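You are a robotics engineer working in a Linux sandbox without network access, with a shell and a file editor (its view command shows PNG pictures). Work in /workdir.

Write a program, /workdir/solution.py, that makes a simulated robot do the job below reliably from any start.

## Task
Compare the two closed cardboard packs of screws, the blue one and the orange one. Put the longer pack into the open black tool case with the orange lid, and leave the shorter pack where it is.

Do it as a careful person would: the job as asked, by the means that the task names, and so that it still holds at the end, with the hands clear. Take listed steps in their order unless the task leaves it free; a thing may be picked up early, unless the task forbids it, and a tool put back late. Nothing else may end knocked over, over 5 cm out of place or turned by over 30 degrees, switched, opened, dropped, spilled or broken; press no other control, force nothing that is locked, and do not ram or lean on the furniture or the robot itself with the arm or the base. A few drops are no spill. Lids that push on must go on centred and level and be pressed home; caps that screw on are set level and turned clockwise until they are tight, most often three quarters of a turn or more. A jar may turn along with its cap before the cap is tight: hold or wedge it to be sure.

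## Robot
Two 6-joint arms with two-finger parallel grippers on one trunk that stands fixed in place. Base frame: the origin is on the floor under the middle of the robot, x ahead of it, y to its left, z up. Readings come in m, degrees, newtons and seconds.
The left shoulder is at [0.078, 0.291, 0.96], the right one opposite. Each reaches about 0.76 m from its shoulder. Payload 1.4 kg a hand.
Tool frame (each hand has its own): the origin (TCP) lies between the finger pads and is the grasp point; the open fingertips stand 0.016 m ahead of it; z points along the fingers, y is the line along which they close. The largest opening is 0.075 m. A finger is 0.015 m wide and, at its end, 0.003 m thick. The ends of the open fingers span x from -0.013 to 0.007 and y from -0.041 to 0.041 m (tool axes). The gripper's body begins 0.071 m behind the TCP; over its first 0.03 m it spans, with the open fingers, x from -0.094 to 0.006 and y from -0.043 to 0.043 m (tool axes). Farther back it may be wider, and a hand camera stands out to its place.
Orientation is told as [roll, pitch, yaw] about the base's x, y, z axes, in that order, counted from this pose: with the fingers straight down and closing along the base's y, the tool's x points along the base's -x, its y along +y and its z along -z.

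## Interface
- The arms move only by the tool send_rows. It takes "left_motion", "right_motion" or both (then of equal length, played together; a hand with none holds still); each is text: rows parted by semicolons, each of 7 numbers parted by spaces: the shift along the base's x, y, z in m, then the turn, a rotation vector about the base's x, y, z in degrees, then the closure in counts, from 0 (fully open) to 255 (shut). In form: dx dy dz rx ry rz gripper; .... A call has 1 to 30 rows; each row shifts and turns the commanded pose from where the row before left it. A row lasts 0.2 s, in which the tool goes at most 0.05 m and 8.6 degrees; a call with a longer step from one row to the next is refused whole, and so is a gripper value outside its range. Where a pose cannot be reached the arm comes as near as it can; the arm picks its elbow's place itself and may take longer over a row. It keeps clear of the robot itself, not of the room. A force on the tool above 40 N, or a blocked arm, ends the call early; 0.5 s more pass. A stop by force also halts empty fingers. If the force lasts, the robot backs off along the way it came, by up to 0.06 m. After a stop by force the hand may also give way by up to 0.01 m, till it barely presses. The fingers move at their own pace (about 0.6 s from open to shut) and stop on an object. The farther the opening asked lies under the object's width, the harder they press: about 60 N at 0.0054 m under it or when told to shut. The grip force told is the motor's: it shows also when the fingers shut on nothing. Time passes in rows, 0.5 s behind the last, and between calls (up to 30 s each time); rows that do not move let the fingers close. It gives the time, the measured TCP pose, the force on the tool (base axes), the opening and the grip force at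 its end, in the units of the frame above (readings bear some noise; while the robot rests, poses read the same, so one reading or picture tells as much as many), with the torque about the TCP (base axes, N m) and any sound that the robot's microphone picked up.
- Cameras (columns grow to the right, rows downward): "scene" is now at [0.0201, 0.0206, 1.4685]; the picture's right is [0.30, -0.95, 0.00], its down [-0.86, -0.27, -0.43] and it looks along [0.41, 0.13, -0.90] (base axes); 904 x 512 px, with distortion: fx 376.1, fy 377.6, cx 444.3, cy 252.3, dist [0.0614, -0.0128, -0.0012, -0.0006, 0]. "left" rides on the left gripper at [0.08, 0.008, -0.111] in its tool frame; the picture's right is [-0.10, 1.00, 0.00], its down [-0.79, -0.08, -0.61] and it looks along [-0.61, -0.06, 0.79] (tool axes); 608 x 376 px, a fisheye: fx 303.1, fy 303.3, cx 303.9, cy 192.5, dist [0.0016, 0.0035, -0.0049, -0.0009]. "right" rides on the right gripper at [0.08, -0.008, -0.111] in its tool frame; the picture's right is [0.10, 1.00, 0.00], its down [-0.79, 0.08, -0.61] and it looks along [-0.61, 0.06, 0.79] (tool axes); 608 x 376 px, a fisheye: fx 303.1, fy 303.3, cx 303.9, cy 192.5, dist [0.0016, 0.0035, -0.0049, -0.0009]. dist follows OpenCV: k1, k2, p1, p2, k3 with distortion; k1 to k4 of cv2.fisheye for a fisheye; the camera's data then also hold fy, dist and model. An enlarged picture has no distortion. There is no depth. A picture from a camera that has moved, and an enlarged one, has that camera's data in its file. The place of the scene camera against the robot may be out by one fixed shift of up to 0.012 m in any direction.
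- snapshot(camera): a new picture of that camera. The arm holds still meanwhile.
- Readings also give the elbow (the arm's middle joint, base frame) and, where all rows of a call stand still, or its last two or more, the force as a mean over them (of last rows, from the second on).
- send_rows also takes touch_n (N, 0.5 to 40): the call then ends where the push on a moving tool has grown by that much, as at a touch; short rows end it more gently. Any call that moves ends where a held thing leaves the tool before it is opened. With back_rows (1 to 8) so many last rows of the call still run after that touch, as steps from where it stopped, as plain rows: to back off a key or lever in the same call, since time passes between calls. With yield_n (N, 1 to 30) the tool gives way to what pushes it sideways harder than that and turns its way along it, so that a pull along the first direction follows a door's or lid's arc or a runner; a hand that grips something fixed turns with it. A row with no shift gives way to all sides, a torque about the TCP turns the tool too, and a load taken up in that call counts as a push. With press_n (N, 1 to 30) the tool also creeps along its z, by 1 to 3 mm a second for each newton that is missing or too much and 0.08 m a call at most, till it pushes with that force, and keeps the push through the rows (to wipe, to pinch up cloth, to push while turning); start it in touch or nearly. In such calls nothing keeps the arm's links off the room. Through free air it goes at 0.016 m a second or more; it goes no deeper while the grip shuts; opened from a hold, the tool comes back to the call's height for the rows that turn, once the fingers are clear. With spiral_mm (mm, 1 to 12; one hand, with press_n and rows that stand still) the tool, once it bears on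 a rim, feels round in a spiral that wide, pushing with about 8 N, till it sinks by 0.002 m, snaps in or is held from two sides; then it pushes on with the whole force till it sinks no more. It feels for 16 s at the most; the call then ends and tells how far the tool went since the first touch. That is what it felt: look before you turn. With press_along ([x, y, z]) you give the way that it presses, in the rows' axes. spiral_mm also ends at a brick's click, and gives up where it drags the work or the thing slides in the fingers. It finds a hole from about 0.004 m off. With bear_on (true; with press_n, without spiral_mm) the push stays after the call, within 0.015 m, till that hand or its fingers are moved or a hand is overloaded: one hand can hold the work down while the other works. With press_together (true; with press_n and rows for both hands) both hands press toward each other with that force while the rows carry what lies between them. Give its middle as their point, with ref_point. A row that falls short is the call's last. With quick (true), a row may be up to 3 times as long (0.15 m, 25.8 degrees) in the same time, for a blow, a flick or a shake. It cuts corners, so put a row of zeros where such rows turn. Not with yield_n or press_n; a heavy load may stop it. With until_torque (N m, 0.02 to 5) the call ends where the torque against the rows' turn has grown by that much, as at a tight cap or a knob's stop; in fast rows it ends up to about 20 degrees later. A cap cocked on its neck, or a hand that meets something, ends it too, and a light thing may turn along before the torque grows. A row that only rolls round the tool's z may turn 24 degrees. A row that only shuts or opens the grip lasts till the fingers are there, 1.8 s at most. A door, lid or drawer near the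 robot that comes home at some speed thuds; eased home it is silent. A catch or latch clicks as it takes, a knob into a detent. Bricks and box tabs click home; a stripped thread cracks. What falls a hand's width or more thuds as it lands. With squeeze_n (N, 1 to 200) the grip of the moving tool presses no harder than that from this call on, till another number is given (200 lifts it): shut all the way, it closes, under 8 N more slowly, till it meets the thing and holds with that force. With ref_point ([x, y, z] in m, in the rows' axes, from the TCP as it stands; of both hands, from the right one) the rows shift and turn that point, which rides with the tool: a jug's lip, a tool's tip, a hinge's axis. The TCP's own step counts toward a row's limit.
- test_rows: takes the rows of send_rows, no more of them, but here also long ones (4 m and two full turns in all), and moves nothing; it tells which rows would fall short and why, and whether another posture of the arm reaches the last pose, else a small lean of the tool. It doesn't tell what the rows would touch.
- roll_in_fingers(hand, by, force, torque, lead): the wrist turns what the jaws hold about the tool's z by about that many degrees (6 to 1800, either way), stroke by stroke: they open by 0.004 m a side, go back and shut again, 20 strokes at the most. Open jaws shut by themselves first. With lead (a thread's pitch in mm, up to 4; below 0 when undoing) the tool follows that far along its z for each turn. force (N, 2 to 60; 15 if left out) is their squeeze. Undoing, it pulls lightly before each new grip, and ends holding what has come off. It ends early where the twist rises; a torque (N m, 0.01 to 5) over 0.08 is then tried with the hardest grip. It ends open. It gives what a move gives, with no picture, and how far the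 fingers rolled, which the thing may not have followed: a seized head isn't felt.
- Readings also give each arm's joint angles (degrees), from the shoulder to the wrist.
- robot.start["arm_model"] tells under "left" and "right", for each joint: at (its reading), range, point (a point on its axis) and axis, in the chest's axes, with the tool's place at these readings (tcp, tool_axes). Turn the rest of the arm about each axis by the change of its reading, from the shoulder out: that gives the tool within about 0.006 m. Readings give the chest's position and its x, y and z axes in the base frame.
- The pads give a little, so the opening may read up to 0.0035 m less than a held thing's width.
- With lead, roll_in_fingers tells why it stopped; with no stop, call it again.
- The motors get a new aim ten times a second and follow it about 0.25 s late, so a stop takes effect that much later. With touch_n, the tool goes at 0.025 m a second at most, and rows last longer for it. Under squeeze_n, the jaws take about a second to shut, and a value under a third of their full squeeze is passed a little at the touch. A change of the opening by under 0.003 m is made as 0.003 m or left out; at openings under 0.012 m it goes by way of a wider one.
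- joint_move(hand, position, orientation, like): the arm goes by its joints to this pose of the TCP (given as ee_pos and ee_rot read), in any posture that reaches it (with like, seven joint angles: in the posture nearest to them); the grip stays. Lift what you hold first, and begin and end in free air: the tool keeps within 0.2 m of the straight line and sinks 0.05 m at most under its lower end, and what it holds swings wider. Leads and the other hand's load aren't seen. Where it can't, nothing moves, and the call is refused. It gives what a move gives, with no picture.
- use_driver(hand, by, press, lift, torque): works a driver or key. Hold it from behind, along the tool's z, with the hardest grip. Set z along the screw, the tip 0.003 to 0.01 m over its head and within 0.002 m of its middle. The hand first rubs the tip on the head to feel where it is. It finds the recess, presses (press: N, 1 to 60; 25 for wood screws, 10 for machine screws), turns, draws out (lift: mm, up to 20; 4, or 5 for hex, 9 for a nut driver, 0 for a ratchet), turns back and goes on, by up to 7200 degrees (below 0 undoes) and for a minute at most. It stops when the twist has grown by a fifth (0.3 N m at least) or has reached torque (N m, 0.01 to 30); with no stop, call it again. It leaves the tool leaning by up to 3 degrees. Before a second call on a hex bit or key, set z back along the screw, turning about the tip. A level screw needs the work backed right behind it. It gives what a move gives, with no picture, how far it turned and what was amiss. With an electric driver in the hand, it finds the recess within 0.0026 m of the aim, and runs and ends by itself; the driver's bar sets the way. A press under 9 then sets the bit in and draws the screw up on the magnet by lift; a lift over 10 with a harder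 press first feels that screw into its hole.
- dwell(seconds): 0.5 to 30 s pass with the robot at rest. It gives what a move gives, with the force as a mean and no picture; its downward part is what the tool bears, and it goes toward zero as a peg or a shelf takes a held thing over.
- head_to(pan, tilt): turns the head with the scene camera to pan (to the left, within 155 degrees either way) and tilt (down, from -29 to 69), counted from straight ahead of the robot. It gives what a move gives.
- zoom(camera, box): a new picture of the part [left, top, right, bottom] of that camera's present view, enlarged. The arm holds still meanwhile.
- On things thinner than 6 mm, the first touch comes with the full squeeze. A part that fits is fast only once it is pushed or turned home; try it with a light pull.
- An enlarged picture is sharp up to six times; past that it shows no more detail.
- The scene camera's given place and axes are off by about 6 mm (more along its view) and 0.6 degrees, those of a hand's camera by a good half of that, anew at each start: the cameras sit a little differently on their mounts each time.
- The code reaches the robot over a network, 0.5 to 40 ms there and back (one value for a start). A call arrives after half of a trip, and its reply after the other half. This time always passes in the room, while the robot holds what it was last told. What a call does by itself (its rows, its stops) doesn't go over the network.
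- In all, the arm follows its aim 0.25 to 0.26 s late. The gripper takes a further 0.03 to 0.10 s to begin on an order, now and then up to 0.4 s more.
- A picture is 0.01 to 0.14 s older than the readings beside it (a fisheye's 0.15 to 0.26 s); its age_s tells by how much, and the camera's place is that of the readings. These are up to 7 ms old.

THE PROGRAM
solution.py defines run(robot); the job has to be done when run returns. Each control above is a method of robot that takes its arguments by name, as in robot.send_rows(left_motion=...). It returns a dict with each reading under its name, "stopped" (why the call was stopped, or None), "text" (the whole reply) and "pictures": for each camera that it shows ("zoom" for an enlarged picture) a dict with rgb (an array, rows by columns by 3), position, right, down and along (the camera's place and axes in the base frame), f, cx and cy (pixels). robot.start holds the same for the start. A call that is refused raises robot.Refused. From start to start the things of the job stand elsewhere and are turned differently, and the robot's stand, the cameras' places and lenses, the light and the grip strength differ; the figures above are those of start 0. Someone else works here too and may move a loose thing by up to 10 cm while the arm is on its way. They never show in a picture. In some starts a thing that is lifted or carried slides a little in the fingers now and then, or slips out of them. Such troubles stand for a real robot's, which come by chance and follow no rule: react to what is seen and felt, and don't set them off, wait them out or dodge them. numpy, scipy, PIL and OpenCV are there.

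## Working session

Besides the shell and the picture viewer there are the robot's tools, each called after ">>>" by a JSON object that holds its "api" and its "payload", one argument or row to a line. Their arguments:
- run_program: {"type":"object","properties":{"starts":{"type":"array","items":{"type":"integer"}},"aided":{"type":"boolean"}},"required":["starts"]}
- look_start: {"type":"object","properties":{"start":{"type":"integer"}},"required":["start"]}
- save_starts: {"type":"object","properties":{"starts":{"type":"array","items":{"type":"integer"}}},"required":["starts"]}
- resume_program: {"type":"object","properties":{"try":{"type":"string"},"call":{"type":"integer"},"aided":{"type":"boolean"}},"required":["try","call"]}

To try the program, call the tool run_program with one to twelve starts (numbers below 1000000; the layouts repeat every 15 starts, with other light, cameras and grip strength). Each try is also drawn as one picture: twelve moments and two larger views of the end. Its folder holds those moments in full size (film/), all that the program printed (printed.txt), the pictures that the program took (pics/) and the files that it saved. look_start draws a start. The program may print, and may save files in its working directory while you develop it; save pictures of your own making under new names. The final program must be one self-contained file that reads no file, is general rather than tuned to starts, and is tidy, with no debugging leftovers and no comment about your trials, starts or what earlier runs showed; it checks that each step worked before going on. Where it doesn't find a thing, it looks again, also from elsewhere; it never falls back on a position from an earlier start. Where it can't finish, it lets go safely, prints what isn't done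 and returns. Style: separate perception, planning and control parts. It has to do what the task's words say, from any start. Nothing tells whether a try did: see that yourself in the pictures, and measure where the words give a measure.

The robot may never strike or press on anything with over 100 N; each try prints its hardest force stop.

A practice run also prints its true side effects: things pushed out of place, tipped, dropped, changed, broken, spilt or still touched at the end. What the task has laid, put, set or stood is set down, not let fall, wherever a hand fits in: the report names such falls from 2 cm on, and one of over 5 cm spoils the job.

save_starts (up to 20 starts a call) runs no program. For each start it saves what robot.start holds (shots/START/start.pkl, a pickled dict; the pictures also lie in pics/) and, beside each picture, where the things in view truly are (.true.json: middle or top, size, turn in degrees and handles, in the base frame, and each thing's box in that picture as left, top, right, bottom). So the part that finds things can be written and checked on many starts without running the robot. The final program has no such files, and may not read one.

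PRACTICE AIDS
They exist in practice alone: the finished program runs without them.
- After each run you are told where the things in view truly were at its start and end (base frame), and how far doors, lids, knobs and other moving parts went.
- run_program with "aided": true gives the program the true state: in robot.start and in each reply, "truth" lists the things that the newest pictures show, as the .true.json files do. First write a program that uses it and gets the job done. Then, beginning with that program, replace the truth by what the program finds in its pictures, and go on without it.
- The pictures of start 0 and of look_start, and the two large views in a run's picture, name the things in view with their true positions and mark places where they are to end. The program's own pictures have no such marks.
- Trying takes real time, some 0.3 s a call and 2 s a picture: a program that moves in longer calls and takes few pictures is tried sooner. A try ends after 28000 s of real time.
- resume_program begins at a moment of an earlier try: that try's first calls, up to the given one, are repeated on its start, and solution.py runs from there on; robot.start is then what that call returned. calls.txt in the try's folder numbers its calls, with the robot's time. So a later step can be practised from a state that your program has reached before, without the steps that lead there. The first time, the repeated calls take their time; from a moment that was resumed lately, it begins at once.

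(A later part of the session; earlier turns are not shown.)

```bash
cd /workdir; cat parts/40_planning.py; cat dev/rec.py dev/build.sh dev/ed.py
```

```text
# ======================================================================================
# Planning
# ======================================================================================

PARKED = np.array([-25.0, 15.0, 90.0, 70.0, 90.0, 0.0])
LOOKOUTS = np.array([[swing, 25.0, 95.0, 75.0, 90.0, 0.0] for swing in (0.0, 35.0)])
LOOK_BACK, NEAR_BACK = 0.13, 0.075   # how far before the grasp the hand stops to look
LIFT = 0.05
OVER_RIM = 0.025
ROOMY = 0.014                       # more room than this is hardly worth anything
TOO_TIGHT = -0.006                  # with less room than this, a plan is not tried
LEAST_SLACK = 0.003                 # how much of its full stretch an arm keeps in hand
DETOUR = 0.006                      # how much more room a relay to the other hand has to win


def link_balls(hand):
    """Balls (x, y, z, radius) that cover upper arm, forearm, wrist and open hand, each in its link's frame."""
    upper = [(0, 0, z, 0.05) for z in (0.1, 0.16, 0.21)]
    fore = [(-0.06, 0, z, 0.036) for z in np.linspace(0.06, 0.21, 6)] + [(0, 0, 0, 0.055)]
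    wrist = [(0, -0.012, 0, 0.033), (0, 0.012, 0, 0.033), (-0.025, 0, 0.04, 0.034),
             (-0.055, 0, 0.074, 0.034), (-0.08, 0, 0.074, 0.034)]
    across = (-0.005, -0.031, -0.057, -0.083)
    finger = [(-0.001, 0.0385, 0.01, 0.007), (-0.008, 0.0405, -0.008, 0.012), (-0.006, 0.0445, -0.03, 0.013),
              (-0.035, 0.0445, -0.028, 0.012)] + [(x, 0.0535, -0.054, 0.014) for x in across]
    tool = [(x, side * y, z, r) for x, y, z, r in finger for side in (-1, 1)]
    tool += [(x, y, -0.073, 0.014) for x in across for y in (-0.031, 0, 0.031)]
    tool += [(-0.044, 0, z, 0.031) for z in (-0.105, -0.135, -0.165)] + [(-0.083, 0, -0.095, 0.017)]
    tool += [(x, 0.005 * SIDE[hand], -0.12, 0.011) for x in (0.0, 0.02, 0.04, 0.06)]
    tool += [(0.086, 0.009 * SIDE[hand], -0.119, 0.017)]
    return [np.array(balls, float) for balls in (upper, fore, wrist, tool)]


LINK_BALLS = {hand: link_balls(hand) for hand in SIDE}


def room(centres, radii, obstacles):
    """The least gap between sets of balls and the obstacles."""
    points = np.ascontiguousarray(centres.reshape(-1, 3).T, np.float32)
    least = np.full(points.shape[1], np.inf, np.float32)
    for box in obstacles:
        axes, centre, half = (np.float32(a) for a in (box.pose.R.T, box.centre[:, None], box.half[:, None]))
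        out = np.abs(axes @ (points - centre)) - half
        gap = np.sqrt((np.maximum(out, 0) ** 2).sum(0)) + np.minimum(out.max(0), 0)
        least = np.minimum(least, gap)
    return (least.reshape(centres.shape[:-1]) - radii).min(-1).astype(float)


def pack_room(pose, half, obstacles):
    """The least gap between a pack at these poses and the obstacles."""
    lattice = np.array(list(itertools.product(np.linspace(-1, 1, 5), (-1, 0, 1), (-1, 1))))
    return room(pose.apply(lattice * half), 0.0, obstacles)


def joint_room(joints):
    """How many degrees the joints are from their limits and the upper arm from the trunk's plate."""
    plate = np.interp(joints[..., 0], [45, 58, 70, 90], [113, 103, 100, 98]) - joints[..., 1]
    return np.minimum(np.minimum(joints - JOINT_LOW, JOINT_HIGH - joints).min(-1), plate)


@dataclass(frozen=True)
class Arm:
    """What is known of an arm: among the things, its tool is shifted, and turned in its own axes, from its readings."""
    hand: str
    shift: tuple = (0.0, 0.0, 0.0)
    twist: Pose = offset(0, 0, 0)

    def placed(self, reading):
        return (reading @ self.twist).shifted(self.shift)

    def reading(self, tool):
        return tool.shifted(np.negative(self.shift)) @ self.twist.inverse()

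    def corrected(self, tool, true_tool):
        reading = self.reading(tool)
        twist = Pose(np.zeros(3), Rotation.from_matrix(reading.R.T @ true_tool.R).as_matrix())
        return Arm(self.hand, tuple(true_tool.p - reading.p), twist)

    def tool(self, joints):
        return self.placed(tool_pose(self.hand, joints))

    def solve(self, tool):
        return solve_joints(self.hand, self.reading(tool))

    def balls(self, joints):
        upper, fore, wrist, reading = links(self.hand, joints)
        tool = self.placed(reading)
        frames = upper.shifted(self.shift), fore.shifted(self.shift), tool @ reading.inverse() @ wrist, tool
        balls = LINK_BALLS[self.hand]
        return (np.concatenate([frame.apply(b[:, :3]) for frame, b in zip(frames, balls)], -2),
                np.concatenate([b[:, 3] for b in balls]))

    def margin(self, tool, obstacles):
        """The room that tool poses leave to the obstacles and, in like measure, to the arm's limits."""
        joints, slack = self.solve(tool)
        reach = np.interp(slack, [-1.0, 0.0015, 0.004, 0.014], [-1.0, 0.0, ROOMY, 0.03])
        return np.minimum.reduce([room(*self.balls(joints), obstacles), reach, 0.005 * joint_room(joints)])

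    def bearing(self, point):
        away = point - arm_base(self.hand)
        return np.arctan2(away[1], away[0])

    def leaning(self, tool, angles):
        """The pose, turned about its TCP so that the fingers point farther outward by each of these angles."""
        return tool.nudged(np.zeros((len(angles), 3)), np.outer(-angles, turn(2, self.bearing(tool.p))[:, 1]))

    def within_reach(self, tool):
        """The pose, leaning outward by as little as keeps the elbow bent."""
        poses = self.leaning(tool, np.linspace(0.0, 0.15, 60))
        return poses[np.argmax(np.minimum(self.solve(poses)[1], LEAST_SLACK))]

    def farthest(self, tool, way, most):
        """The pose, shifted along a direction by as much as the arm can go without strain."""
        shifts = np.outer(np.linspace(0.0, most, 30), way)
        joints, slack = self.solve(tool.nudged(shifts, 0 * shifts))
        easy = np.cumprod((slack > LEAST_SLACK) & (joint_room(joints) > 1.0))
        return tool.shifted(shifts[max(easy.sum() - 1, 0)])


@dataclass(frozen=True)
class Site:
    """The pack that is to be moved, and what stands round it."""
    pack: Box
    case: Case
    other: Box

    def standing(self):
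        return self.case.solids() + [self.other]

    def obstacles(self):
        return self.standing() + [self.case.table()]

    def hover(self, goal):
        """The pack's poses straight over these ones, clear of the case's rim if they are in it."""
        inside = self.case.body().distance(goal.p) < 0
        over_rim = self.case.table_z + Case.HEIGHT + OVER_RIM - lowest(goal, self.pack.half)
        return goal.shifted(np.where(inside, np.maximum(over_rim, LIFT), LIFT)[..., None] * UP)


@dataclass(frozen=True)
class Plan:
    """One carry: which hand, its pose in the pack's frame, and the pack's pose where it is let go."""
    hand: str
    grip: Pose
    goal: Pose
    into_case: bool
    margin: float
    merit: float


def worth(margin):
    return np.interp(margin, [-1.0, ROOMY, 0.03], [-1.0, ROOMY, 0.019])


GRIP_BOUNDS = [(-0.35, 1.0), (-0.012, 0.012), (0.015, 0.023)]


def grip_headings(arm, pack):
    """The ways round in which the fingers fit over the pack and the wrist can turn to it."""
    yaw = heading_of(pack.pose) - arm.bearing(pack.centre)
    return [k * np.pi / 2 for k in range(4)
            if 2 * pack.half[1 - k % 2] < FULL_OPENING - 0.008 and np.cos(yaw + k * np.pi / 2) > -0.35]


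def make_grip(half, heading, tilt, along, depth):
    """A grip from above, leaning about the line of the pads, and what speaks against it."""
    place = np.stack([along, 0 * along, half[2] - depth], -1)
    grip = level_pose(np.zeros(3), heading) @ Pose(place, turn(1, -tilt) @ FINGERS_DOWN)
    return grip, 0.15 * np.abs(along) + 0.2 * (GRIP_BOUNDS[2][1] - depth) + 0.002 * np.abs(tilt - 0.2)


def pick_margin(arm, site, grasp):
    stops = [grasp, grasp @ offset(0, 0, -0.03), grasp @ offset(0, 0, -NEAR_BACK), grasp.shifted(LIFT * UP)]
    return arm.margin(stacked(stops), site.obstacles()).min(0)


def put_margin(arm, site, grip, goal):
    rise = site.hover(goal).p - goal.p
    stops = stacked([goal.shifted(share * rise) for share in (0, 0.2, 0.4, 0.7, 1)])
    return np.minimum(arm.margin(stops @ grip, site.obstacles()).min(0),
                      pack_room(stops[::4], site.pack.half, site.standing()).min(0))


def spot_bounds(arm, site, rest=None):
    x, y = (Case.HALF_X - 0.04, Case.HALF_Y - 0.04) if rest is None else (0.005, 0.005)
    bearing = arm.bearing(site.case.pose.p if rest is None else rest)
    return [(-x, x), (-y, y), (bearing - 1.9, bearing + 1.9), (-0.1, 0.1), (-0.36, 0.36)]


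def make_spot(site, heading, x, y, yaw, roll, pitch, rest=None):
    """A pose in which the pack touches the case's floor or a resting place, and what speaks against it:
    it has to tip down if it leans."""
    ground = site.case.pose.p + Case.WALL * UP if rest is None else rest
    axes = turn(2, yaw) @ turn(1, pitch) @ turn(0, roll) @ turn(2, -heading)
    height = np.abs(axes[..., 2, :]) @ site.pack.half
    place = ground + np.stack([x, y, height], -1) @ site.case.pose.R.T
    return Pose(place, axes), 0.22 * (height - site.pack.half[2]) + 0.005 * np.abs(roll)


def poised(grip, half):
    """How far before a grip the fingertips are still clear of the pack's top."""
    return (half[2] - grip.p[2] + 0.017) / -grip.R[2, 2] + 0.008


def direct(arm, site, heading, x):
    """The carry into the case that the values of grip and spot describe."""
    grip, awkward = make_grip(site.pack.half, heading, *x[:3])
    goal, leaning = make_spot(site, heading, *x[3:])
    margin = np.minimum(pick_margin(arm, site, site.pack.pose @ grip), put_margin(arm, site, grip, goal))
    return Plan(arm.hand, grip, goal, True, margin, worth(margin) - awkward - leaning)


def plan_direct(arm, site, heading):
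    """The best grip, and spot in the case, for one hand."""
    bounds = GRIP_BOUNDS + spot_bounds(arm, site)
    return direct(arm, site, heading, best_of(lambda *x: direct(arm, site, heading, x).merit, bounds))


def plan_relay(giver, taker, site, heading, rest):
    """The giver sets the pack down over a resting place, turned so that the taker can put it into the case."""
    def plan(yaw, *x):
        place = rest + site.pack.half[2] * UP + np.zeros(np.shape(yaw) + (3,))
        goal = Pose(place, turn(2, yaw - heading))
        grip, awkward = make_grip(site.pack.half, heading, *x[:3])
        margin = np.minimum(pick_margin(giver, site, site.pack.pose @ grip), put_margin(giver, site, grip, goal))
        then = direct(taker, replace(site, pack=Box(goal, site.pack.half)), heading, x[3:])
        merit = then.merit + 0.5 * (worth(margin) - worth(1.0) - awkward) - 0.001 * np.abs(yaw - bearing)
        return Plan(giver.hand, grip, goal, False, np.minimum(margin, then.margin), merit - DETOUR)

    bearing = taker.bearing(rest)
    bounds = [(bearing - 1.2, bearing + 1.2)] + 2 * GRIP_BOUNDS + spot_bounds(taker, site)
    return plan(*best_of(lambda *x: plan(*x).merit, bounds, rounds=160))


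def choose_plan(arms, pickers, site, rests, enough):
    """The next carry: straight into the case if a hand has enough room for that, else maybe a turn for the other."""
    ways = [(arms[hand], heading) for hand in pickers for heading in grip_headings(arms[hand], site.pack)
            if can_pick(arms[hand], site, heading)]
    plans = [plan_direct(arm, site, heading) for arm, heading in ways]
    if not any(plan.margin > enough for plan in plans):
        plans += [plan_relay(arm, arms[OTHER[arm.hand]], site, heading, rest) for arm, heading in ways for rest in rests]
    return max(plans, key=lambda plan: plan.merit, default=None)


def can_pick(arm, site, heading):
    """Whether a grip this way round is worth planning for."""
    tilts, places = (grid.ravel() for grid in np.meshgrid(*(np.linspace(*span, 15) for span in GRIP_BOUNDS[:2])))
    grips, _ = make_grip(site.pack.half, heading, tilts, places, 0 * tilts + GRIP_BOUNDS[2][0])
    return pick_margin(arm, site, site.pack.pose @ grips).max() > TOO_TIGHT


def plan_spot(arm, site, grip, rest=None):
    """The best spot in the case, or at a resting place, for a pack that is already held."""
    ahead = np.cross(grip.R[:, 1], UP)
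    heading = np.round(np.arctan2(ahead[1], ahead[0]) / (np.pi / 2)) * np.pi / 2

    def plan(*x):
        goal, leaning = make_spot(site, heading, *x, rest)
        margin = put_margin(arm, site, grip, goal)
        return Plan(arm.hand, grip, goal, rest is None, margin, worth(margin) - leaning)

    return plan(*best_of(lambda *x: plan(*x).merit, spot_bounds(arm, site, rest), crowd=160))


def plan_look(arm, site, grasp):
    """A tool pose before the grasp from which the hand's camera shows the pack and its surroundings."""
    too_flat = max(np.arccos(-grasp.R[2, 2]) - 0.45, 0.0)
    looks = stacked([steeper @ offset(0, 0, -back) for back in np.linspace(LOOK_BACK, NEAR_BACK, 7)
                     for steeper in arm.leaning(grasp, np.linspace(-too_flat, 0.0, 4))])
    return looks[np.argmax(np.minimum(arm.margin(looks, site.obstacles()), 0.028))]


def plan_view(arm, mount, obstacles, points):
    """A tool pose from which the hand's camera shows these points above its fingers; or None."""
    middle = points.mean(0)
    sight = mount.R @ turn(0, 0.25) @ UP

    def poses(heading, tilt, sideways, distance):
        axes = turn(2, heading) @ turn(1, -tilt) @ turn(0, sideways) @ FINGERS_DOWN
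        return Pose(middle + 0 * axes[..., 0], axes) @ Pose(-mount.p - np.multiply.outer(distance, sight), np.eye(3))

    def merit(*x):
        tools = poses(*x)
        eyes = (tools @ mount).p[..., None, :]
        hidden = np.any([box.grown(0.01).hides(eyes, points) for box in obstacles], axis=0).mean(-1)
        return 5 * arm.margin(tools, obstacles) - 0.1 * hidden - 0.1 * np.abs(x[3] - 0.3) - 0.01 * np.abs(x[1:3]).sum(0)

    bearing = arm.bearing(middle)
    tool = poses(*best_of(merit, [(bearing - 1.2, bearing + 1.2), (-0.6, 0.8), (-0.5, 0.5), (0.22, 0.55)], 40, 100))
    return tool if arm.margin(tool, obstacles) > 0.02 else None


def plan_route(arm, obstacles, start, end, load=None):
    """A smooth path of joint angles that keeps the arm and its load (a box in the tool's frame) clear; or None."""
    share = np.linspace(0, 1, 31)[:, None]

    def gaps(path):
        gap = room(*arm.balls(path), obstacles)
        if load is not None:
            gap = np.minimum(gap, pack_room(arm.tool(path) @ load.pose, load.half, obstacles))
        return gap

    def path_of(*x):
        bends = np.zeros(np.shape(x[0]) + (2, 1, 6))
        bends[..., 0, :4] = np.stack(x, -1).reshape(np.shape(x[0]) + (2, 4))
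        return (start + share * (end - start)
                + 3 * share * (1 - share) * ((1 - share) * bends[..., 0, :, :] + share * bends[..., 1, :, :]))

    def shortfall(path):
        tcp = arm.tool(path).p
        from_ends = np.linalg.norm(tcp[..., None, :] - arm.tool(ends).p, axis=-1)
        wanted = np.minimum((end_gaps - 0.002 + 0.25 * from_ends).min(-1), 0.035)
        beyond = np.maximum(min(joint_room(ends).min(), 1.0) - joint_room(path), 0.0)
        return (np.maximum(wanted - gaps(path), 0.0) + 0.005 * beyond).max(-1)

    def merit(*x):
        path = path_of(*x)
        length = np.linalg.norm(np.diff(arm.tool(path).p, axis=-2), axis=-1).sum(-1)
        return -length - 0.002 * np.abs(np.diff(path, axis=-2)).sum((-1, -2)) - 30 * shortfall(path)

    ends = np.array([start, end])
    end_gaps = gaps(ends)
    path = path_of(*np.zeros(8))
    if shortfall(path) > 0:
        path = path_of(*best_of(merit, [(-60, 60)] * 8, rounds=45, crowd=96))
    return path if gaps(path).min() > min(end_gaps.min() - 0.006, 0.005) else None


import pickle, time, traceback, builtins, functools
SEEN={};LOG=[];NOTES=[];DBG=open('debug.txt','w')
class Rec:
    def __init__(s,robot): s.r=robot;s.start=robot.start;s.Refused=robot.Refused;s.n=0
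    def __getattr__(s,n):
        def f(**k):
            r=getattr(s.r,n)(**k);s.n+=1
            LOG.append((n,k,r))
            for t in (r.get('truth') or []):
                if 'size' in t:
                    key=(t['name'],tuple(t['size'])[0] if t['name']!='screw box' else max(t['size']));c=np.array(t['centre'])
                    if key not in SEEN or np.linalg.norm(SEEN[key]-c)>0.002: SEEN[key]=c;note('      TRUTH',key,c*1e3,t['yaw'],t.get('tilt'))
            return r
        return f
def note(*a): builtins.print('[%d]'%len(LOG),*a,file=DBG,flush=True)
def print(*a): builtins.print('[%d]'%len(LOG),*[str(x)[:110] for x in a]);note('PRINT',*a)
np.set_printoptions(precision=1,suppress=True,linewidth=200)
_send=Hand.send
def send(self,commands,**k):
    q0=self.joints;c0=self.command
    try: _send(self,commands,**k)
    finally:
        f=np.array(self.reply[self.name+'_wrist_force'])
        NOTES.append(('send',len(LOG),self.name,c0,np.array(commands[-1]),q0,self.joints,f,self.reply['stopped'],self.closure))
        note('   send',self.name[0],len(commands),'lag',self.aim-self.joints,'q%.0f,%.0f'%tuple(self.joints[1:3]),'tcp',self.tool.p*1e3,'miss',(self.arm.tool(self.aim).p-self.trim-self.tool.p)*1e3,'W%.1f'%self.borne,'Fz %.0f'%f[2],'op %.1f %.0fN'%(self.opening*1e3,self.reply[self.name+'_grasp_force']),self.reply['stopped'] or '',[l for l in self.reply['text'].split('\n') if 'sound' in l or 'heard' in l] or '')
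Hand.send=send
def edge_support(view, parts, occluders=()):
    """How many of the parts' edge marks are in view, and the share of them that the picture bears out."""
    hits = []
    for box, feature in parts:
        others = [b.grown(-0.002) for b, _ in parts if b is not box] + list(occluders)
        places, found, normal, strength = match_edges(view, box, feature, others, 4.0)
        miss = ((view.project(box.pose.apply(places * box.half)) - found) * normal).sum(1)
        hits.extend((strength > 0.05) & (np.abs(miss) < 2.5))
    return len(hits), float(np.mean(hits)) if hits else 0.0


def _yaw(P): return (np.degrees(np.arctan2(P.R[1,0],P.R[0,0]))+180)%360-180
def _box(b): return 'None' if b is None else '%s yaw %.1f lean %.1f size %s'%(b.centre*1e3,_yaw(b.pose),np.degrees(np.arccos(np.clip(b.pose.R[2,2],-1,1))),b.half*2e3)
def _plan(p): return 'None' if p is None else '%s case=%s margin %.1f grip %s tilt %.0f goal %s yaw %.0f lean %.0f'%(p.hand,p.into_case,p.margin*1e3,p.grip.p*1e3,np.degrees(np.arccos(-p.grip.R[2,2])),p.goal.p*1e3,_yaw(p.goal),np.degrees(np.arccos(p.goal.R[2,2])))
def _wrap(name,show):
    f=globals().get(name)
    if f is None: return
    def g(*a,**k):
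        t=time.process_time();r=f(*a,**k);note(name,'%.1fs'%(time.process_time()-t),show(r,a));NOTES.append((name,len(LOG),keep(r),keep([x for x in a if not isinstance(x,View)]),[keep(x.camera) for x in a if isinstance(x,View)]));return r
    globals()[name]=g
def keep(x):
    if isinstance(x,Pose): return ('Pose',x.p,x.R)
    if isinstance(x,Box): return ('Box',keep(x.pose),x.half)
    if isinstance(x,Sighting): return keep(x.pack)
    if isinstance(x,Case): return ('Case',keep(x.pose))
    if isinstance(x,dict): return {k:keep(v) for k,v in x.items()}
    if isinstance(x,(list,tuple)): return [keep(v) for v in x]
    return x if isinstance(x,(str,float,int,np.ndarray,type(None))) else None
def _reg(r,a):
    if r is None: return 'None'
    v,tool=a[0],a[1];seen=tool@r[0].inverse()
    sup=[edge_support(v,case_parts(Case(seen@r[1].pose)),r[1].fittings())]+[edge_support(v,[(Box(seen@p.pose,p.half),None)]) for c,p in sorted(r[2].items())]
    return 'shift %s twist %s case %s %.1f support %s'%((r[0].p-tool.p)*1e3,Rotation.from_matrix(r[0].R@tool.R.T).as_rotvec(degrees=True),r[1].pose.p*1e3,_yaw(r[1].pose),['%d %.2f'%s for s in sup])
def _held(r,a):
    if r is None: return 'None'
    t=a[2];g0=a[3].pose.inverse()@t;g1=r.pack.pose.inverse()@t
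    return 'grip %s -> %s turned %.1f sup %.2f sh %.2f'%(g0.p*1e3,g1.p*1e3,np.degrees(angle_between(g0.R,g1.R)),r.support,r.share)
_wrap('register',_reg);_wrap('held_pack',_held)
_wrap('locate_pack',lambda r,a:a[1]+(' None' if r is None else ' %s moved %s sup %.2f sh %.2f'%(_box(r.pack).split(' size')[0],(r.pack.centre-a[2].centre)*1e3,r.support,r.share)));_wrap('measure_pack',lambda r,a:a[1]+' '+_box(r))
_wrap('choose_plan',lambda r,a:_plan(r));_wrap('plan_spot',lambda r,a:_plan(r));_wrap('plan_route',lambda r,a:'None' if r is None else 'ok')
_wrap('plan_view',lambda r,a:'None' if r is None else r.p*1e3)
_wrap('find_case',lambda r,a:'None' if r is None else '%s %.1f'%(r.pose.p*1e3,_yaw(r.pose)))
_wrap('refit_case',lambda r,a:'%s %.1f sup %.2f'%(r[0].pose.p*1e3,_yaw(r[0].pose),r[1]))
_run=run
def run(robot):
    rec=Rec(robot)
    try: _run(rec)
    except Exception: traceback.print_exc()
    finally: pickle.dump((robot.start,LOG,NOTES),open('log.pkl','wb'));DBG.close()
cd /workdir
if [ "$1" = final ]; then cat parts/*.py > solution.py; else cat parts/*.py dev/rec.py > solution.py; fi
(cd /tmp && python -c "import runpy;runpy.run_path('/workdir/solution.py')") && wc -l solution.py
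def sub(path, old, new):
    s=open(path).read(); assert s.count(old)==1,(path,old,s.count(old)); open(path,'w').write(s.replace(old,new))
def between(path, a, b, new):
    s=open(path).read(); assert s.count(a)==1,(path,a,s.count(a)); i=s.index(a); j=s.index(b,i) if b else len(s); open(path,'w').write(s[:i]+new+s[j:])
G,K,P,L,C,J=['/workdir/parts/'+n for n in ('10_geometry.py','20_kinematics.py','30_perception.py','40_planning.py','50_control.py','60_job.py')]
```

```bash
cd /workdir; cat parts/10_geometry.py parts/20_kinematics.py; cat dev/lib.py; ls runs/032_start143
```

```text
"""Put the longer of two screw packs into the open tool case.

Parts: geometry, perception, planning, control, and the job that ties them together.
Lengths are in metres, joint angles in degrees and all other angles in radians.
"""
import itertools
from contextlib import suppress
from dataclasses import dataclass, replace

import cv2
import numpy as np
from scipy.optimize import differential_evolution
from scipy.spatial.transform import Rotation

# ======================================================================================
# Geometry
# ======================================================================================

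UP = np.array([0.0, 0.0, 1.0])
FINGERS_DOWN = np.diag([-1.0, 1.0, -1.0])
SIGNS = np.array(list(itertools.product((-1.0, 1.0), repeat=3)))


def turn(axis, angle):
    """Rotation matrices about a coordinate axis, for one angle or an array of them."""
    angle = np.asarray(angle, float)
    i, j = (axis + 1) % 3, (axis + 2) % 3
    m = np.zeros(angle.shape + (3, 3))
    m[..., axis, axis] = 1.0
    m[..., i, i] = m[..., j, j] = np.cos(angle)
    m[..., j, i] = np.sin(angle)
    m[..., i, j] = -np.sin(angle)
    return m


def transposed(m):
    return np.swapaxes(m, -1, -2)


def angle_between(a, b):
    return Rotation.from_matrix(a @ transposed(b)).magnitude()


def best_of(merit, bounds, rounds=120, crowd=240):
    """The values within bounds with the highest merit, which is asked for many candidates at a time."""
    found = differential_evolution(lambda x: -merit(*x), bounds, strategy="randtobest1bin", maxiter=rounds,
                                   popsize=crowd // len(bounds), recombination=0.9, tol=0.0, atol=2e-5,
                                   polish=False, vectorized=True, updating="deferred", seed=0)
    return found.x


@dataclass(frozen=True)
class Pose:
    """A rigid transform, or an array of them."""
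    p: np.ndarray
    R: np.ndarray

    def __matmul__(self, other):
        return Pose(self.p + (self.R @ other.p[..., None])[..., 0], self.R @ other.R)

    def __getitem__(self, index):
        return Pose(self.p[index], self.R[index])

    def inverse(self):
        back = transposed(self.R)
        return Pose(-(back @ self.p[..., None])[..., 0], back)

    def apply(self, points):
        return self.p[..., None, :] + points @ transposed(self.R)

    def shifted(self, by):
        return Pose(self.p + by, self.R)

    def nudged(self, shift, rotvec):
        """Shifted, and turned about its own origin, both in the base's axes."""
        return Pose(self.p + shift, Rotation.from_rotvec(rotvec).as_matrix() @ self.R)


def offset(x, y, z):
    return Pose(np.array([x, y, z], float), np.eye(3))


def stacked(poses):
    return Pose(np.stack([pose.p for pose in poses]), np.stack([pose.R for pose in poses]))


def level_pose(position, yaw):
    return Pose(np.asarray(position, float), turn(2, yaw))


def heading_of(pose):
    return np.arctan2(pose.R[1, 0], pose.R[0, 0])


@dataclass(frozen=True)
class Box:
    pose: Pose
    half: np.ndarray

    @property
    def centre(self):
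        return self.pose.p

    def corners(self):
        return self.pose.apply(SIGNS * self.half)

    def local(self, points):
        return (points - self.pose.p) @ self.pose.R

    def distance(self, points):
        """Signed distance of points from the surface."""
        d = np.abs(self.local(points)) - self.half
        return np.linalg.norm(np.maximum(d, 0.0), axis=-1) + np.minimum(d.max(-1), 0.0)

    def hides(self, eye, points):
        """Which points the box hides from the eye."""
        start = self.local(eye)
        ray = self.local(points) - start + 1e-12
        a, b = (-self.half - start) / ray, (self.half - start) / ray
        enter, leave = np.minimum(a, b).max(-1), np.maximum(a, b).min(-1)
        return (enter < leave) & (enter < 1.0) & (leave > 0.0)

    def grown(self, by):
        return Box(self.pose, self.half + by)


def lowest(pose, half):
    """The height of the lowest corner of a box at these poses."""
    return pose.p[..., 2] - np.abs(pose.R[..., 2, :]) @ half


def foot(box):
    return np.array([*box.centre[:2], lowest(box.pose, box.half)])


def block(frame, low, high):
    """The box between two corners given in a frame."""
    low, high = np.array(low, float), np.array(high, float)
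    return Box(frame @ offset(*(low + high) / 2), (high - low) / 2)


@dataclass(frozen=True)
class Case:
    """The tool case. Its frame lies under the middle of the body, with y toward the hinge."""
    pose: Pose

    HALF_X, HALF_Y, HEIGHT, WALL = 0.2, 0.11, 0.13, 0.006
    LID_THICKNESS, LID_ANGLE = 0.043, np.radians(100.0)

    @property
    def table_z(self):
        return self.pose.p[2]

    def table(self):
        return block(self.pose, (-2, -2, -1), (2, 2, 0))

    def body(self):
        return block(self.pose, (-self.HALF_X, -self.HALF_Y, 0), (self.HALF_X, self.HALF_Y, self.HEIGHT))

    def hollow(self):
        x, y = self.HALF_X - self.WALL, self.HALF_Y - self.WALL
        return block(self.pose, (-x, -y, self.WALL), (x, y, self.HEIGHT))

    def lid(self):
        hinge = self.pose @ Pose(np.array([0, self.HALF_Y - 0.001, self.HEIGHT + 0.001]), turn(0, -self.LID_ANGLE))
        return block(hinge, (-self.HALF_X, -2 * self.HALF_Y, 0), (self.HALF_X, 0, self.LID_THICKNESS))

    def fittings(self):
        """The two open catches and the handle on the front."""
        y = -self.HALF_Y
        return [block(self.pose, (x - 0.022, y - 0.08, 0.072), (x + 0.022, y, 0.106)) for x in (-0.128, 0.128)] + [
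            block(self.pose, (-0.07, y - 0.05, 0.055), (0.07, y, 0.095))]

    def shell(self):
        """The four walls and the lid."""
        x, y, z, t = self.HALF_X, self.HALF_Y, self.HEIGHT, self.WALL
        walls = [((-x, -y, 0), (t - x, y, z)), ((x - t, -y, 0), (x, y, z)),
                 ((-x, -y, 0), (x, t - y, z)), ((-x, y - t, 0), (x, y, z))]
        return [block(self.pose, *wall) for wall in walls] + [self.lid()]

    def solids(self):
        return self.shell() + self.fittings()


# --------------------------------------------------------------------------------------
# The arms. Joints, from the shoulder out: swing, shoulder, elbow, wrist pitch, wrist yaw, roll.

SIDE = {"left": 1.0, "right": -1.0}
OTHER = {"left": "right", "right": "left"}
JOINT_LOW = np.array([-75.0, -40.0, 14.0, -88.0, 2.0, -118.0])
JOINT_HIGH = np.array([75.0, 118.0, 175.0, 88.0, 178.0, 118.0])
STRAIGHTEST = 23.5      # an arm that is led to its full stretch moves unpredictably
STIFFNESS = np.radians([80.0, 80.0, 80.0, 10.0, 10.0, 10.0])    # N m for each degree that a joint trails its command
FRICTION = np.array([0.18, 0.82, 0.2, 0.2, 0.28, 0.27])         # degrees that a joint trails by friction
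SHOULDER_OUT, UPPER_ARM, WRIST = 0.02, 0.264, 0.074
FOREARM = np.array([-0.06, 0.0, 0.245])
HAND = np.array([0.044, 0.0, 0.1663])
FULL_OPENING = 0.075


def arm_base(hand):
    return np.array([0.06, 0.3 * SIDE[hand], 0.96])


def links(hand, joints):
    """The frames of upper arm, forearm, wrist and tool."""
    q, side = np.radians(joints), SIDE[hand]
    swing = turn(2, -side * q[..., 0])
    upper = Pose(arm_base(hand) + SHOULDER_OUT * swing[..., 0], swing @ turn(1, q[..., 1]))
    fore = upper @ Pose(UPPER_ARM * UP, turn(1, q[..., 2]))
    wrist = fore @ Pose(FOREARM, turn(1, q[..., 3]))
    roll = wrist @ Pose(WRIST * UP, turn(0, side * (np.pi / 2 - q[..., 4])) @ turn(2, -side * q[..., 5]))
    return upper, fore, wrist, roll @ offset(*HAND)


def tool_pose(hand, joints):
    return links(hand, joints)[3]


def give(hand, joints):
    """The degrees by which the joints have to be led for each newton that hangs on the tool."""
    heights = tool_pose(hand, joints[..., None, :] + 0.1 * np.eye(7, 6)).p[..., 2]
    return (heights[..., :6] - heights[..., 6:]) / np.radians(0.1) / STIFFNESS


def solve_joints(hand, tool):
    """The joints for tool poses, and by how much the arm could stretch farther (below 0: out of reach)."""
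    side = SIDE[hand]
    point = tool.p - tool.R @ HAND - arm_base(hand)
    swing = np.arctan2(point[..., 1], point[..., 0])
    m = turn(2, -swing) @ tool.R
    pitch = np.arctan2(m[..., 0, 2], m[..., 2, 2]) % (2 * np.pi)
    yaw = np.arcsin(np.clip(-m[..., 1, 2], -1.0, 1.0))
    roll = np.arctan2(m[..., 1, 0], m[..., 1, 1])
    out = np.hypot(point[..., 0], point[..., 1]) - SHOULDER_OUT - WRIST * np.sin(pitch)
    up = point[..., 2] - WRIST * np.cos(pitch)
    span, fore = np.hypot(out, up), np.linalg.norm(FOREARM)
    bend = np.arccos(np.clip((span ** 2 - UPPER_ARM ** 2 - fore ** 2) / (2 * UPPER_ARM * fore), -1.0, 1.0))
    shoulder = np.arctan2(out, up) - np.arctan2(fore * np.sin(bend), UPPER_ARM + fore * np.cos(bend))
    elbow = bend + np.arctan2(-FOREARM[0], FOREARM[2])
    q = [-side * swing, shoulder, elbow, pitch - shoulder - elbow, np.pi / 2 - side * yaw, -side * roll]
    return unlocked(np.degrees(np.stack(q, -1))), UPPER_ARM + fore - span


def unlocked(joints):
    """The joints with a stretched elbow bent a little, which leaves the tool all but where it was."""
    return joints + np.maximum(STRAIGHTEST - joints[..., 2:3], 0.0) * [0.0, -0.49, 1.0, -0.51, 0.0, 0.0]


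exec(open('/workdir/dev/dbg.py').read())
def unkeep(x):
    if isinstance(x,tuple) and x and x[0]=='Pose': return Pose(x[1],x[2])
    if isinstance(x,tuple) and x and x[0]=='Box': return Box(unkeep(x[1]),x[2])
    if isinstance(x,tuple) and x and x[0]=='Case': return Case(unkeep(x[1]))
    if isinstance(x,dict): return {k:unkeep(v) for k,v in x.items()}
    if isinstance(x,list): return [unkeep(v) for v in x]
    return x
def held_cases(run):
    S,L,N=load(run)
    for n in N:
        if n[0]!='held_pack': continue
        k=n[1];res=unkeep(n[2]);colour,tool,pack=unkeep(n[3]);cam=L[k-1][1]['camera']
        v=View(pic(L,k));v.camera=unkeep(n[4][0]);v.ignore_palm(tool)
        t=[x for x in (L[k-1][2].get('truth') or []) if x['name']=='screw box' and max(x['size'])>0.1]
        yield k,v,colour,tool,pack,res,t[0] if t else None
def loc_cases(run):
    S,L,N=load(run)
    for n in N:
        if n[0]!='locate_pack': continue
        k=n[1];res=unkeep(n[2]);colour,last,case,other,radius=unkeep(n[3]);cam=L[k-1][1]['camera']
        v=View(pic(L,k));v.camera=unkeep(n[4][0])
        if cam!='scene':
            r=last_reading(L,k);v0=View(pic(L,k));t0=read_pose(r,cam);t=v.camera@v0.camera.inverse()@t0
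            v.ignore_hand(t.shifted(-t.R@camera_offset(v0,t0)) if r[cam+'_opening']>0.074 else t,r[cam+'_opening'])
        yield k,v,colour,last,case,other,radius,res
calls.txt
debug.txt
film
film.png
log.pkl
pics
printed.txt
solution.py
```

```bash
cd /workdir; cat runs/032_start143/printed.txt | head -30; grep -v '   send' runs/032_start143/debug.txt | cut -c1-190 | awk -F'[][]' '$2>=55 && $2<=125' | head -120
```

```text
[10] Lengths: blue 85 mm, orange 103 mm
[73] Setback: the right arm stopped in row 5 (right hand): the held thing left the tool; the commanded pose is now the measu
[104] Setback: the right arm stopped in row 13 (right hand): the held thing left the tool; the commanded pose is now the meas
[128] Setback: the pack is nowhere to be seen
[149] Setback: the pack is nowhere to be seen
[170] Setback: the pack is nowhere to be seen
[191] Setback: the pack is nowhere to be seen
[212] Setback: the pack is nowhere to be seen
[233] Setback: the pack is nowhere to be seen
[254] Setback: the pack is nowhere to be seen
[275] Setback: the pack is nowhere to be seen
[296] Setback: the pack is nowhere to be seen
[297] Not done: the longer pack was not seen to lie in the case.
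[55] register 0.5s shift [ 4.2 -1.3  6.5] twist [ 1.5 -2.5  1.3] case [ 715.5 -103.4  450.2] 52.7 support ['71 0.97', '71 0.80', '83 0.96']
[55] locate_pack 0.0s orange [503.3  36.5 496.4] yaw -156.8 lean 0.6 moved [ 1.1  0.5 -1.4] sup 0.96 sh 0.72
[55] choose_plan 4.3s right case=True margin 7.9 grip [ 0.7 -0.  12.8] tilt 34 goal [ 619.3 -195.   488.7] yaw -131 lean 6
[55] plan_route 1.9s ok
[57] register 0.6s shift [ 0.2 -0.4 -0.5] twist [ 0.1  0.  -0.1] case [ 716.  -103.7  449.4] 52.7 support ['60 0.88', '50 0.60', '128 0.95']
[57] locate_pack 0.0s orange [503.3  36.1 497.7] yaw -157.0 lean 0.5 moved [ 0.2 -0.   0.3] sup 0.77 sh 0.78
[61] register 0.7s shift [-0.3  0.1 -0.1] twist [-0.1  0.   0. ] case [ 716.3 -103.6  449.2] 52.8 support ['44 0.82', '53 0.62', '143 0.80']
[61] locate_pack 0.0s orange [503.2  35.6 497.9] yaw -157.1 lean 0.4 moved [-0.1 -0.1  0. ] sup 0.75 sh 0.79
[68]       TRUTH ('screw box', 0.101) [493.  37. 545.] 22.0 1
[69] held_pack 0.0s grip [ 1.3 -0.3 12.1] -> [ 0.8  0.3 11.6] turned 0.7 sup 0.71 sh 0.81
[69] register 0.1s shift [-0.  -0.  -1.3] twist [-0.1  0.2  0.1] case [ 716.3 -103.6  449.9] 52.7 support ['28 1.00', '0 0.00']
[71] refit_case 0.0s [995.1 -39.  197.3] 59.8 sup 0.41
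[71] refit_case 0.0s [1016.8  -30.7  182.6] 63.0 sup 0.31
[71] refit_case 0.0s [964.  -36.4 228.2] 53.9 sup 0.38
[71] refit_case 0.0s [1037.7  -26.2  163.5] 67.5 sup 0.22
[71] refit_case 0.0s [ 715.9 -104.2  449. ] 52.4 sup 0.61
[71] refit_case 0.0s [ 663.7 -179.1  449.8] 52.4 sup 0.33
[71] refit_case 0.0s [ 652.4 -100.2  449.8] 52.4 sup 0.15
[71] refit_case 0.0s [658.5 -51.  449.9] 52.4 sup 0.11
[71] refit_case 0.0s [ 740.9 -158.9  450.4] 53.7 sup 0.19
[71] refit_case 0.0s [ 722.5 -102.   449.6] 52.9 sup 0.57
[71] refit_case 0.0s [743.6 -71.5 449.9] 53.6 sup 0.47
[71] refit_case 0.0s [ 776.4 -159.7  450.1] 53.4 sup 0.23
[71] refit_case 0.0s [ 771.3 -118.   450.2] 53.7 sup 0.21
[71] refit_case 0.0s [766.8 -41.4 449.4] 53.8 sup 0.40
[71] find_case 0.4s [ 715.9 -104.2  449. ] 52.4
[72] refit_case 0.0s [ 716.7 -106.1  445. ] 52.4 sup 0.67
[72] plan_spot 0.6s right case=True margin 6.9 grip [ 0.8  0.3 11.6] tilt 34 goal [ 617.9 -196.   487.4] yaw -132 lean 6
[72] plan_route 1.6s ok
[73]       TRUTH ('screw box', 0.101) [497.  60. 497.] 28.0 0
[73] PRINT Setback: the right arm stopped in row 5 (right hand): the held thing left the tool; the commanded pose is now the measured one
[76] plan_route 1.7s ok
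[79] refit_case 0.0s [ 715.9 -105.5  452. ] 53.3 sup 0.82
[79] refit_case 0.0s [ 716.3 -105.6  451.2] 53.3 sup 0.81
[79] refit_case 0.0s [ 715.2 -105.4  453.2] 53.2 sup 0.83
[79] refit_case 0.0s [ 716.6 -105.7  450.6] 53.3 sup 0.82
[79] refit_case 0.0s [ 716.6 -105.8  450.5] 53.3 sup 0.83
[79] find_case 0.3s [ 716.6 -105.8  450.5] 53.3
[80] refit_case 0.1s [ 715.4 -105.7  451.5] 52.8 sup 0.81
[81] locate_pack 1.5s blue [593.4 135.6 488.3] yaw 135.2 lean 3.8 moved [ 3.6 -1.  -4. ] sup 0.99 sh 0.40
[81] locate_pack 3.1s orange [501.6  55.  503.6] yaw -153.2 lean 3.5 moved [-23.7 -49.3  25.9] sup 0.85 sh 0.83
[81] choose_plan 3.8s right case=True margin 14.0 grip [ 8.8 -0.  12.7] tilt 57 goal [ 630.6 -191.   502.3] yaw -131 lean 21
[81] plan_route 1.9s ok
[83] register 0.9s shift [-2.6 -0.6  1.4] twist [-0.2 -0.7 -0.8] case [ 716.9 -103.7  451.4] 52.7 support ['62 1.00', '78 0.81', '91 0.95']
[83] locate_pack 1.5s blue None
[83] locate_pack 0.0s orange [501.9  55.4 500.5] yaw -153.2 lean 3.3 moved [ 0.5  0.3 -0.9] sup 0.81 sh 0.64
[83] choose_plan 4.2s right case=True margin 10.0 grip [ 1.  -0.  12.8] tilt 53 goal [ 625.  -194.6  498.2] yaw -128 lean 13
[83] plan_route 0.0s ok
[85] register 0.5s shift [-1.3  0.7  3.1] twist [-0.1 -0.1  0.1] case [ 717.3 -104.2  450.2] 52.7 support ['72 0.89', '90 0.70', '121 0.88']
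[85] locate_pack 0.0s blue None
[85] locate_pack 1.3s orange [501.1  55.9 499.3] yaw -151.4 lean 0.3 moved [-0.6  0.1  0.3] sup 0.85 sh 0.49
[89] register 0.7s shift [-0.1 -0.4  0.1] twist [-0.3 -0.  -0.1] case [ 717.7 -104.4  449.1] 52.6 support ['80 0.91', '93 0.51', '134 0.87']
[89] locate_pack 0.0s blue None
[89] locate_pack 1.3s orange [501.1  56.4 498.2] yaw -151.0 lean 0.3 moved [ 0.2  0.5 -0.2] sup 0.85 sh 0.49
[99]       TRUTH ('screw box', 0.101) [497.  60. 543.] 28.0 0
[100] held_pack 0.0s grip [ 0.6  0.2 12.6] -> [ 2.7 -1.2 10.9] turned 0.2 sup 0.70 sh 0.71
[100] register 0.1s shift [ 0.7 -0.4 -1.7] twist [-0.1  0.1  0.2] case [ 717.3 -104.2  450.1] 52.6 support ['25 1.00', '0 0.00']
[102] refit_case 0.0s [783.4 -88.4 391.1] 53.4 sup 0.53
[102] refit_case 0.0s [815.6 -81.3 362. ] 54.4 sup 0.45
[102] refit_case 0.0s [750.3 -95.2 421.3] 53.3 sup 0.67
[102] refit_case 0.0s [817.9 -80.9 359.8] 54.6 sup 0.44
[102] refit_case 0.0s [ 715.7 -103.8  449.1] 52.2 sup 0.70
[102] find_case 0.2s [ 715.7 -103.8  449.1] 52.2
[103] refit_case 0.0s [ 716.7 -106.4  444.9] 52.6 sup 0.71
[103] plan_spot 0.6s right case=True margin 9.0 grip [ 2.7 -1.2 10.9] tilt 53 goal [ 626.1 -193.4  497. ] yaw -132 lean 14
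[103] plan_route 2.4s ok
[104] PRINT Setback: the right arm stopped in row 13 (right hand): the held thing left the tool; the commanded pose is now the measured one
[107] plan_route 0.0s ok
[110] refit_case 0.0s [ 715.8 -105.5  452. ] 53.3 sup 0.82
[110] refit_case 0.0s [ 716.3 -105.6  451.3] 53.3 sup 0.82
[110] refit_case 0.0s [ 715.2 -105.3  453.1] 53.2 sup 0.82
[110] refit_case 0.0s [ 716.5 -105.7  450.8] 53.3 sup 0.81
[110] refit_case 0.0s [ 716.6 -105.8  450.6] 53.3 sup 0.82
[110] find_case 0.2s [ 716.6 -105.8  450.6] 53.3
[111] refit_case 0.1s [ 715.4 -105.7  451.4] 52.8 sup 0.81
[112] locate_pack 2.7s blue [456.5 228.7 500.4] yaw -149.3 lean 3.6 moved [-133.5   92.1    4.5] sup 0.87 sh 0.93
[112] locate_pack 1.3s orange None
[113] locate_pack 0.0s blue [456.5 229.1 500.7] yaw -149.4 lean 3.7 moved [0.  0.3 0.3] sup 0.87 sh 0.82
[113] locate_pack 5.2s orange None
[113] plan_view 0.1s [534.1 136.6 669.7]
[113] plan_route 0.0s ok
[115] register 0.6s shift [-1.6 -5.2  4.6] twist [-0.5  0.3 -0.8] case [ 717.  -103.9  449.7] 52.6 support ['34 0.44', '90 0.88', '73 0.12']
[115] locate_pack 0.0s blue [457.4 228.1 501.5] yaw -149.5 lean 3.5 moved [ 0.2 -0.3  0.7] sup 0.86 sh 0.70
[115] locate_pack 0.0s orange None
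[115] plan_view 0.1s [492.5  77.9 633.4]
[115] plan_route 0.0s ok
[116] plan_route 1.0s ok
[118] register 0.6s shift [-0.5  1.8  5. ] twist [ 0.3  1.7 -1. ] case [ 717.1 -104.   450.1] 52.6 support ['36 0.56', '93 0.89', '77 0.43']
[118] locate_pack 1.2s blue [465.1 226.9 504. ] yaw -154.1 lean 2.4 moved [ 5.9 -0.2  2.7] sup 0.70 sh 0.54
[118] locate_pack 0.0s orange None
[118] plan_route 1.1s ok
[119] plan_route 0.0s ok
[121] register 0.5s shift [ 2.1 -6.9 -8.2] twist [ 0.2 -1.6  1.3] case [ 717.  -104.   450.5] 52.6 support ['63 1.00', '48 0.83', '32 0.44']
[121] locate_pack 1.2s blue [463.3 231.5 510.7] yaw -152.1 lean 19.9 moved [4.9 3.2 9.8] sup 0.71 sh 0.89
[121] locate_pack 1.2s orange None
[121] plan_route 0.0s ok
[123] register 0.2s None
[123] locate_pack 1.1s blue [464.  234.  503.1] yaw -150.0 lean 4.4 moved [ 0.6  2.5 -7.6] sup 0.64 sh 0.72
[123] locate_pack 0.0s orange None
[123] plan_route 0.0s ok
[124] plan_route 0.0s ok
```

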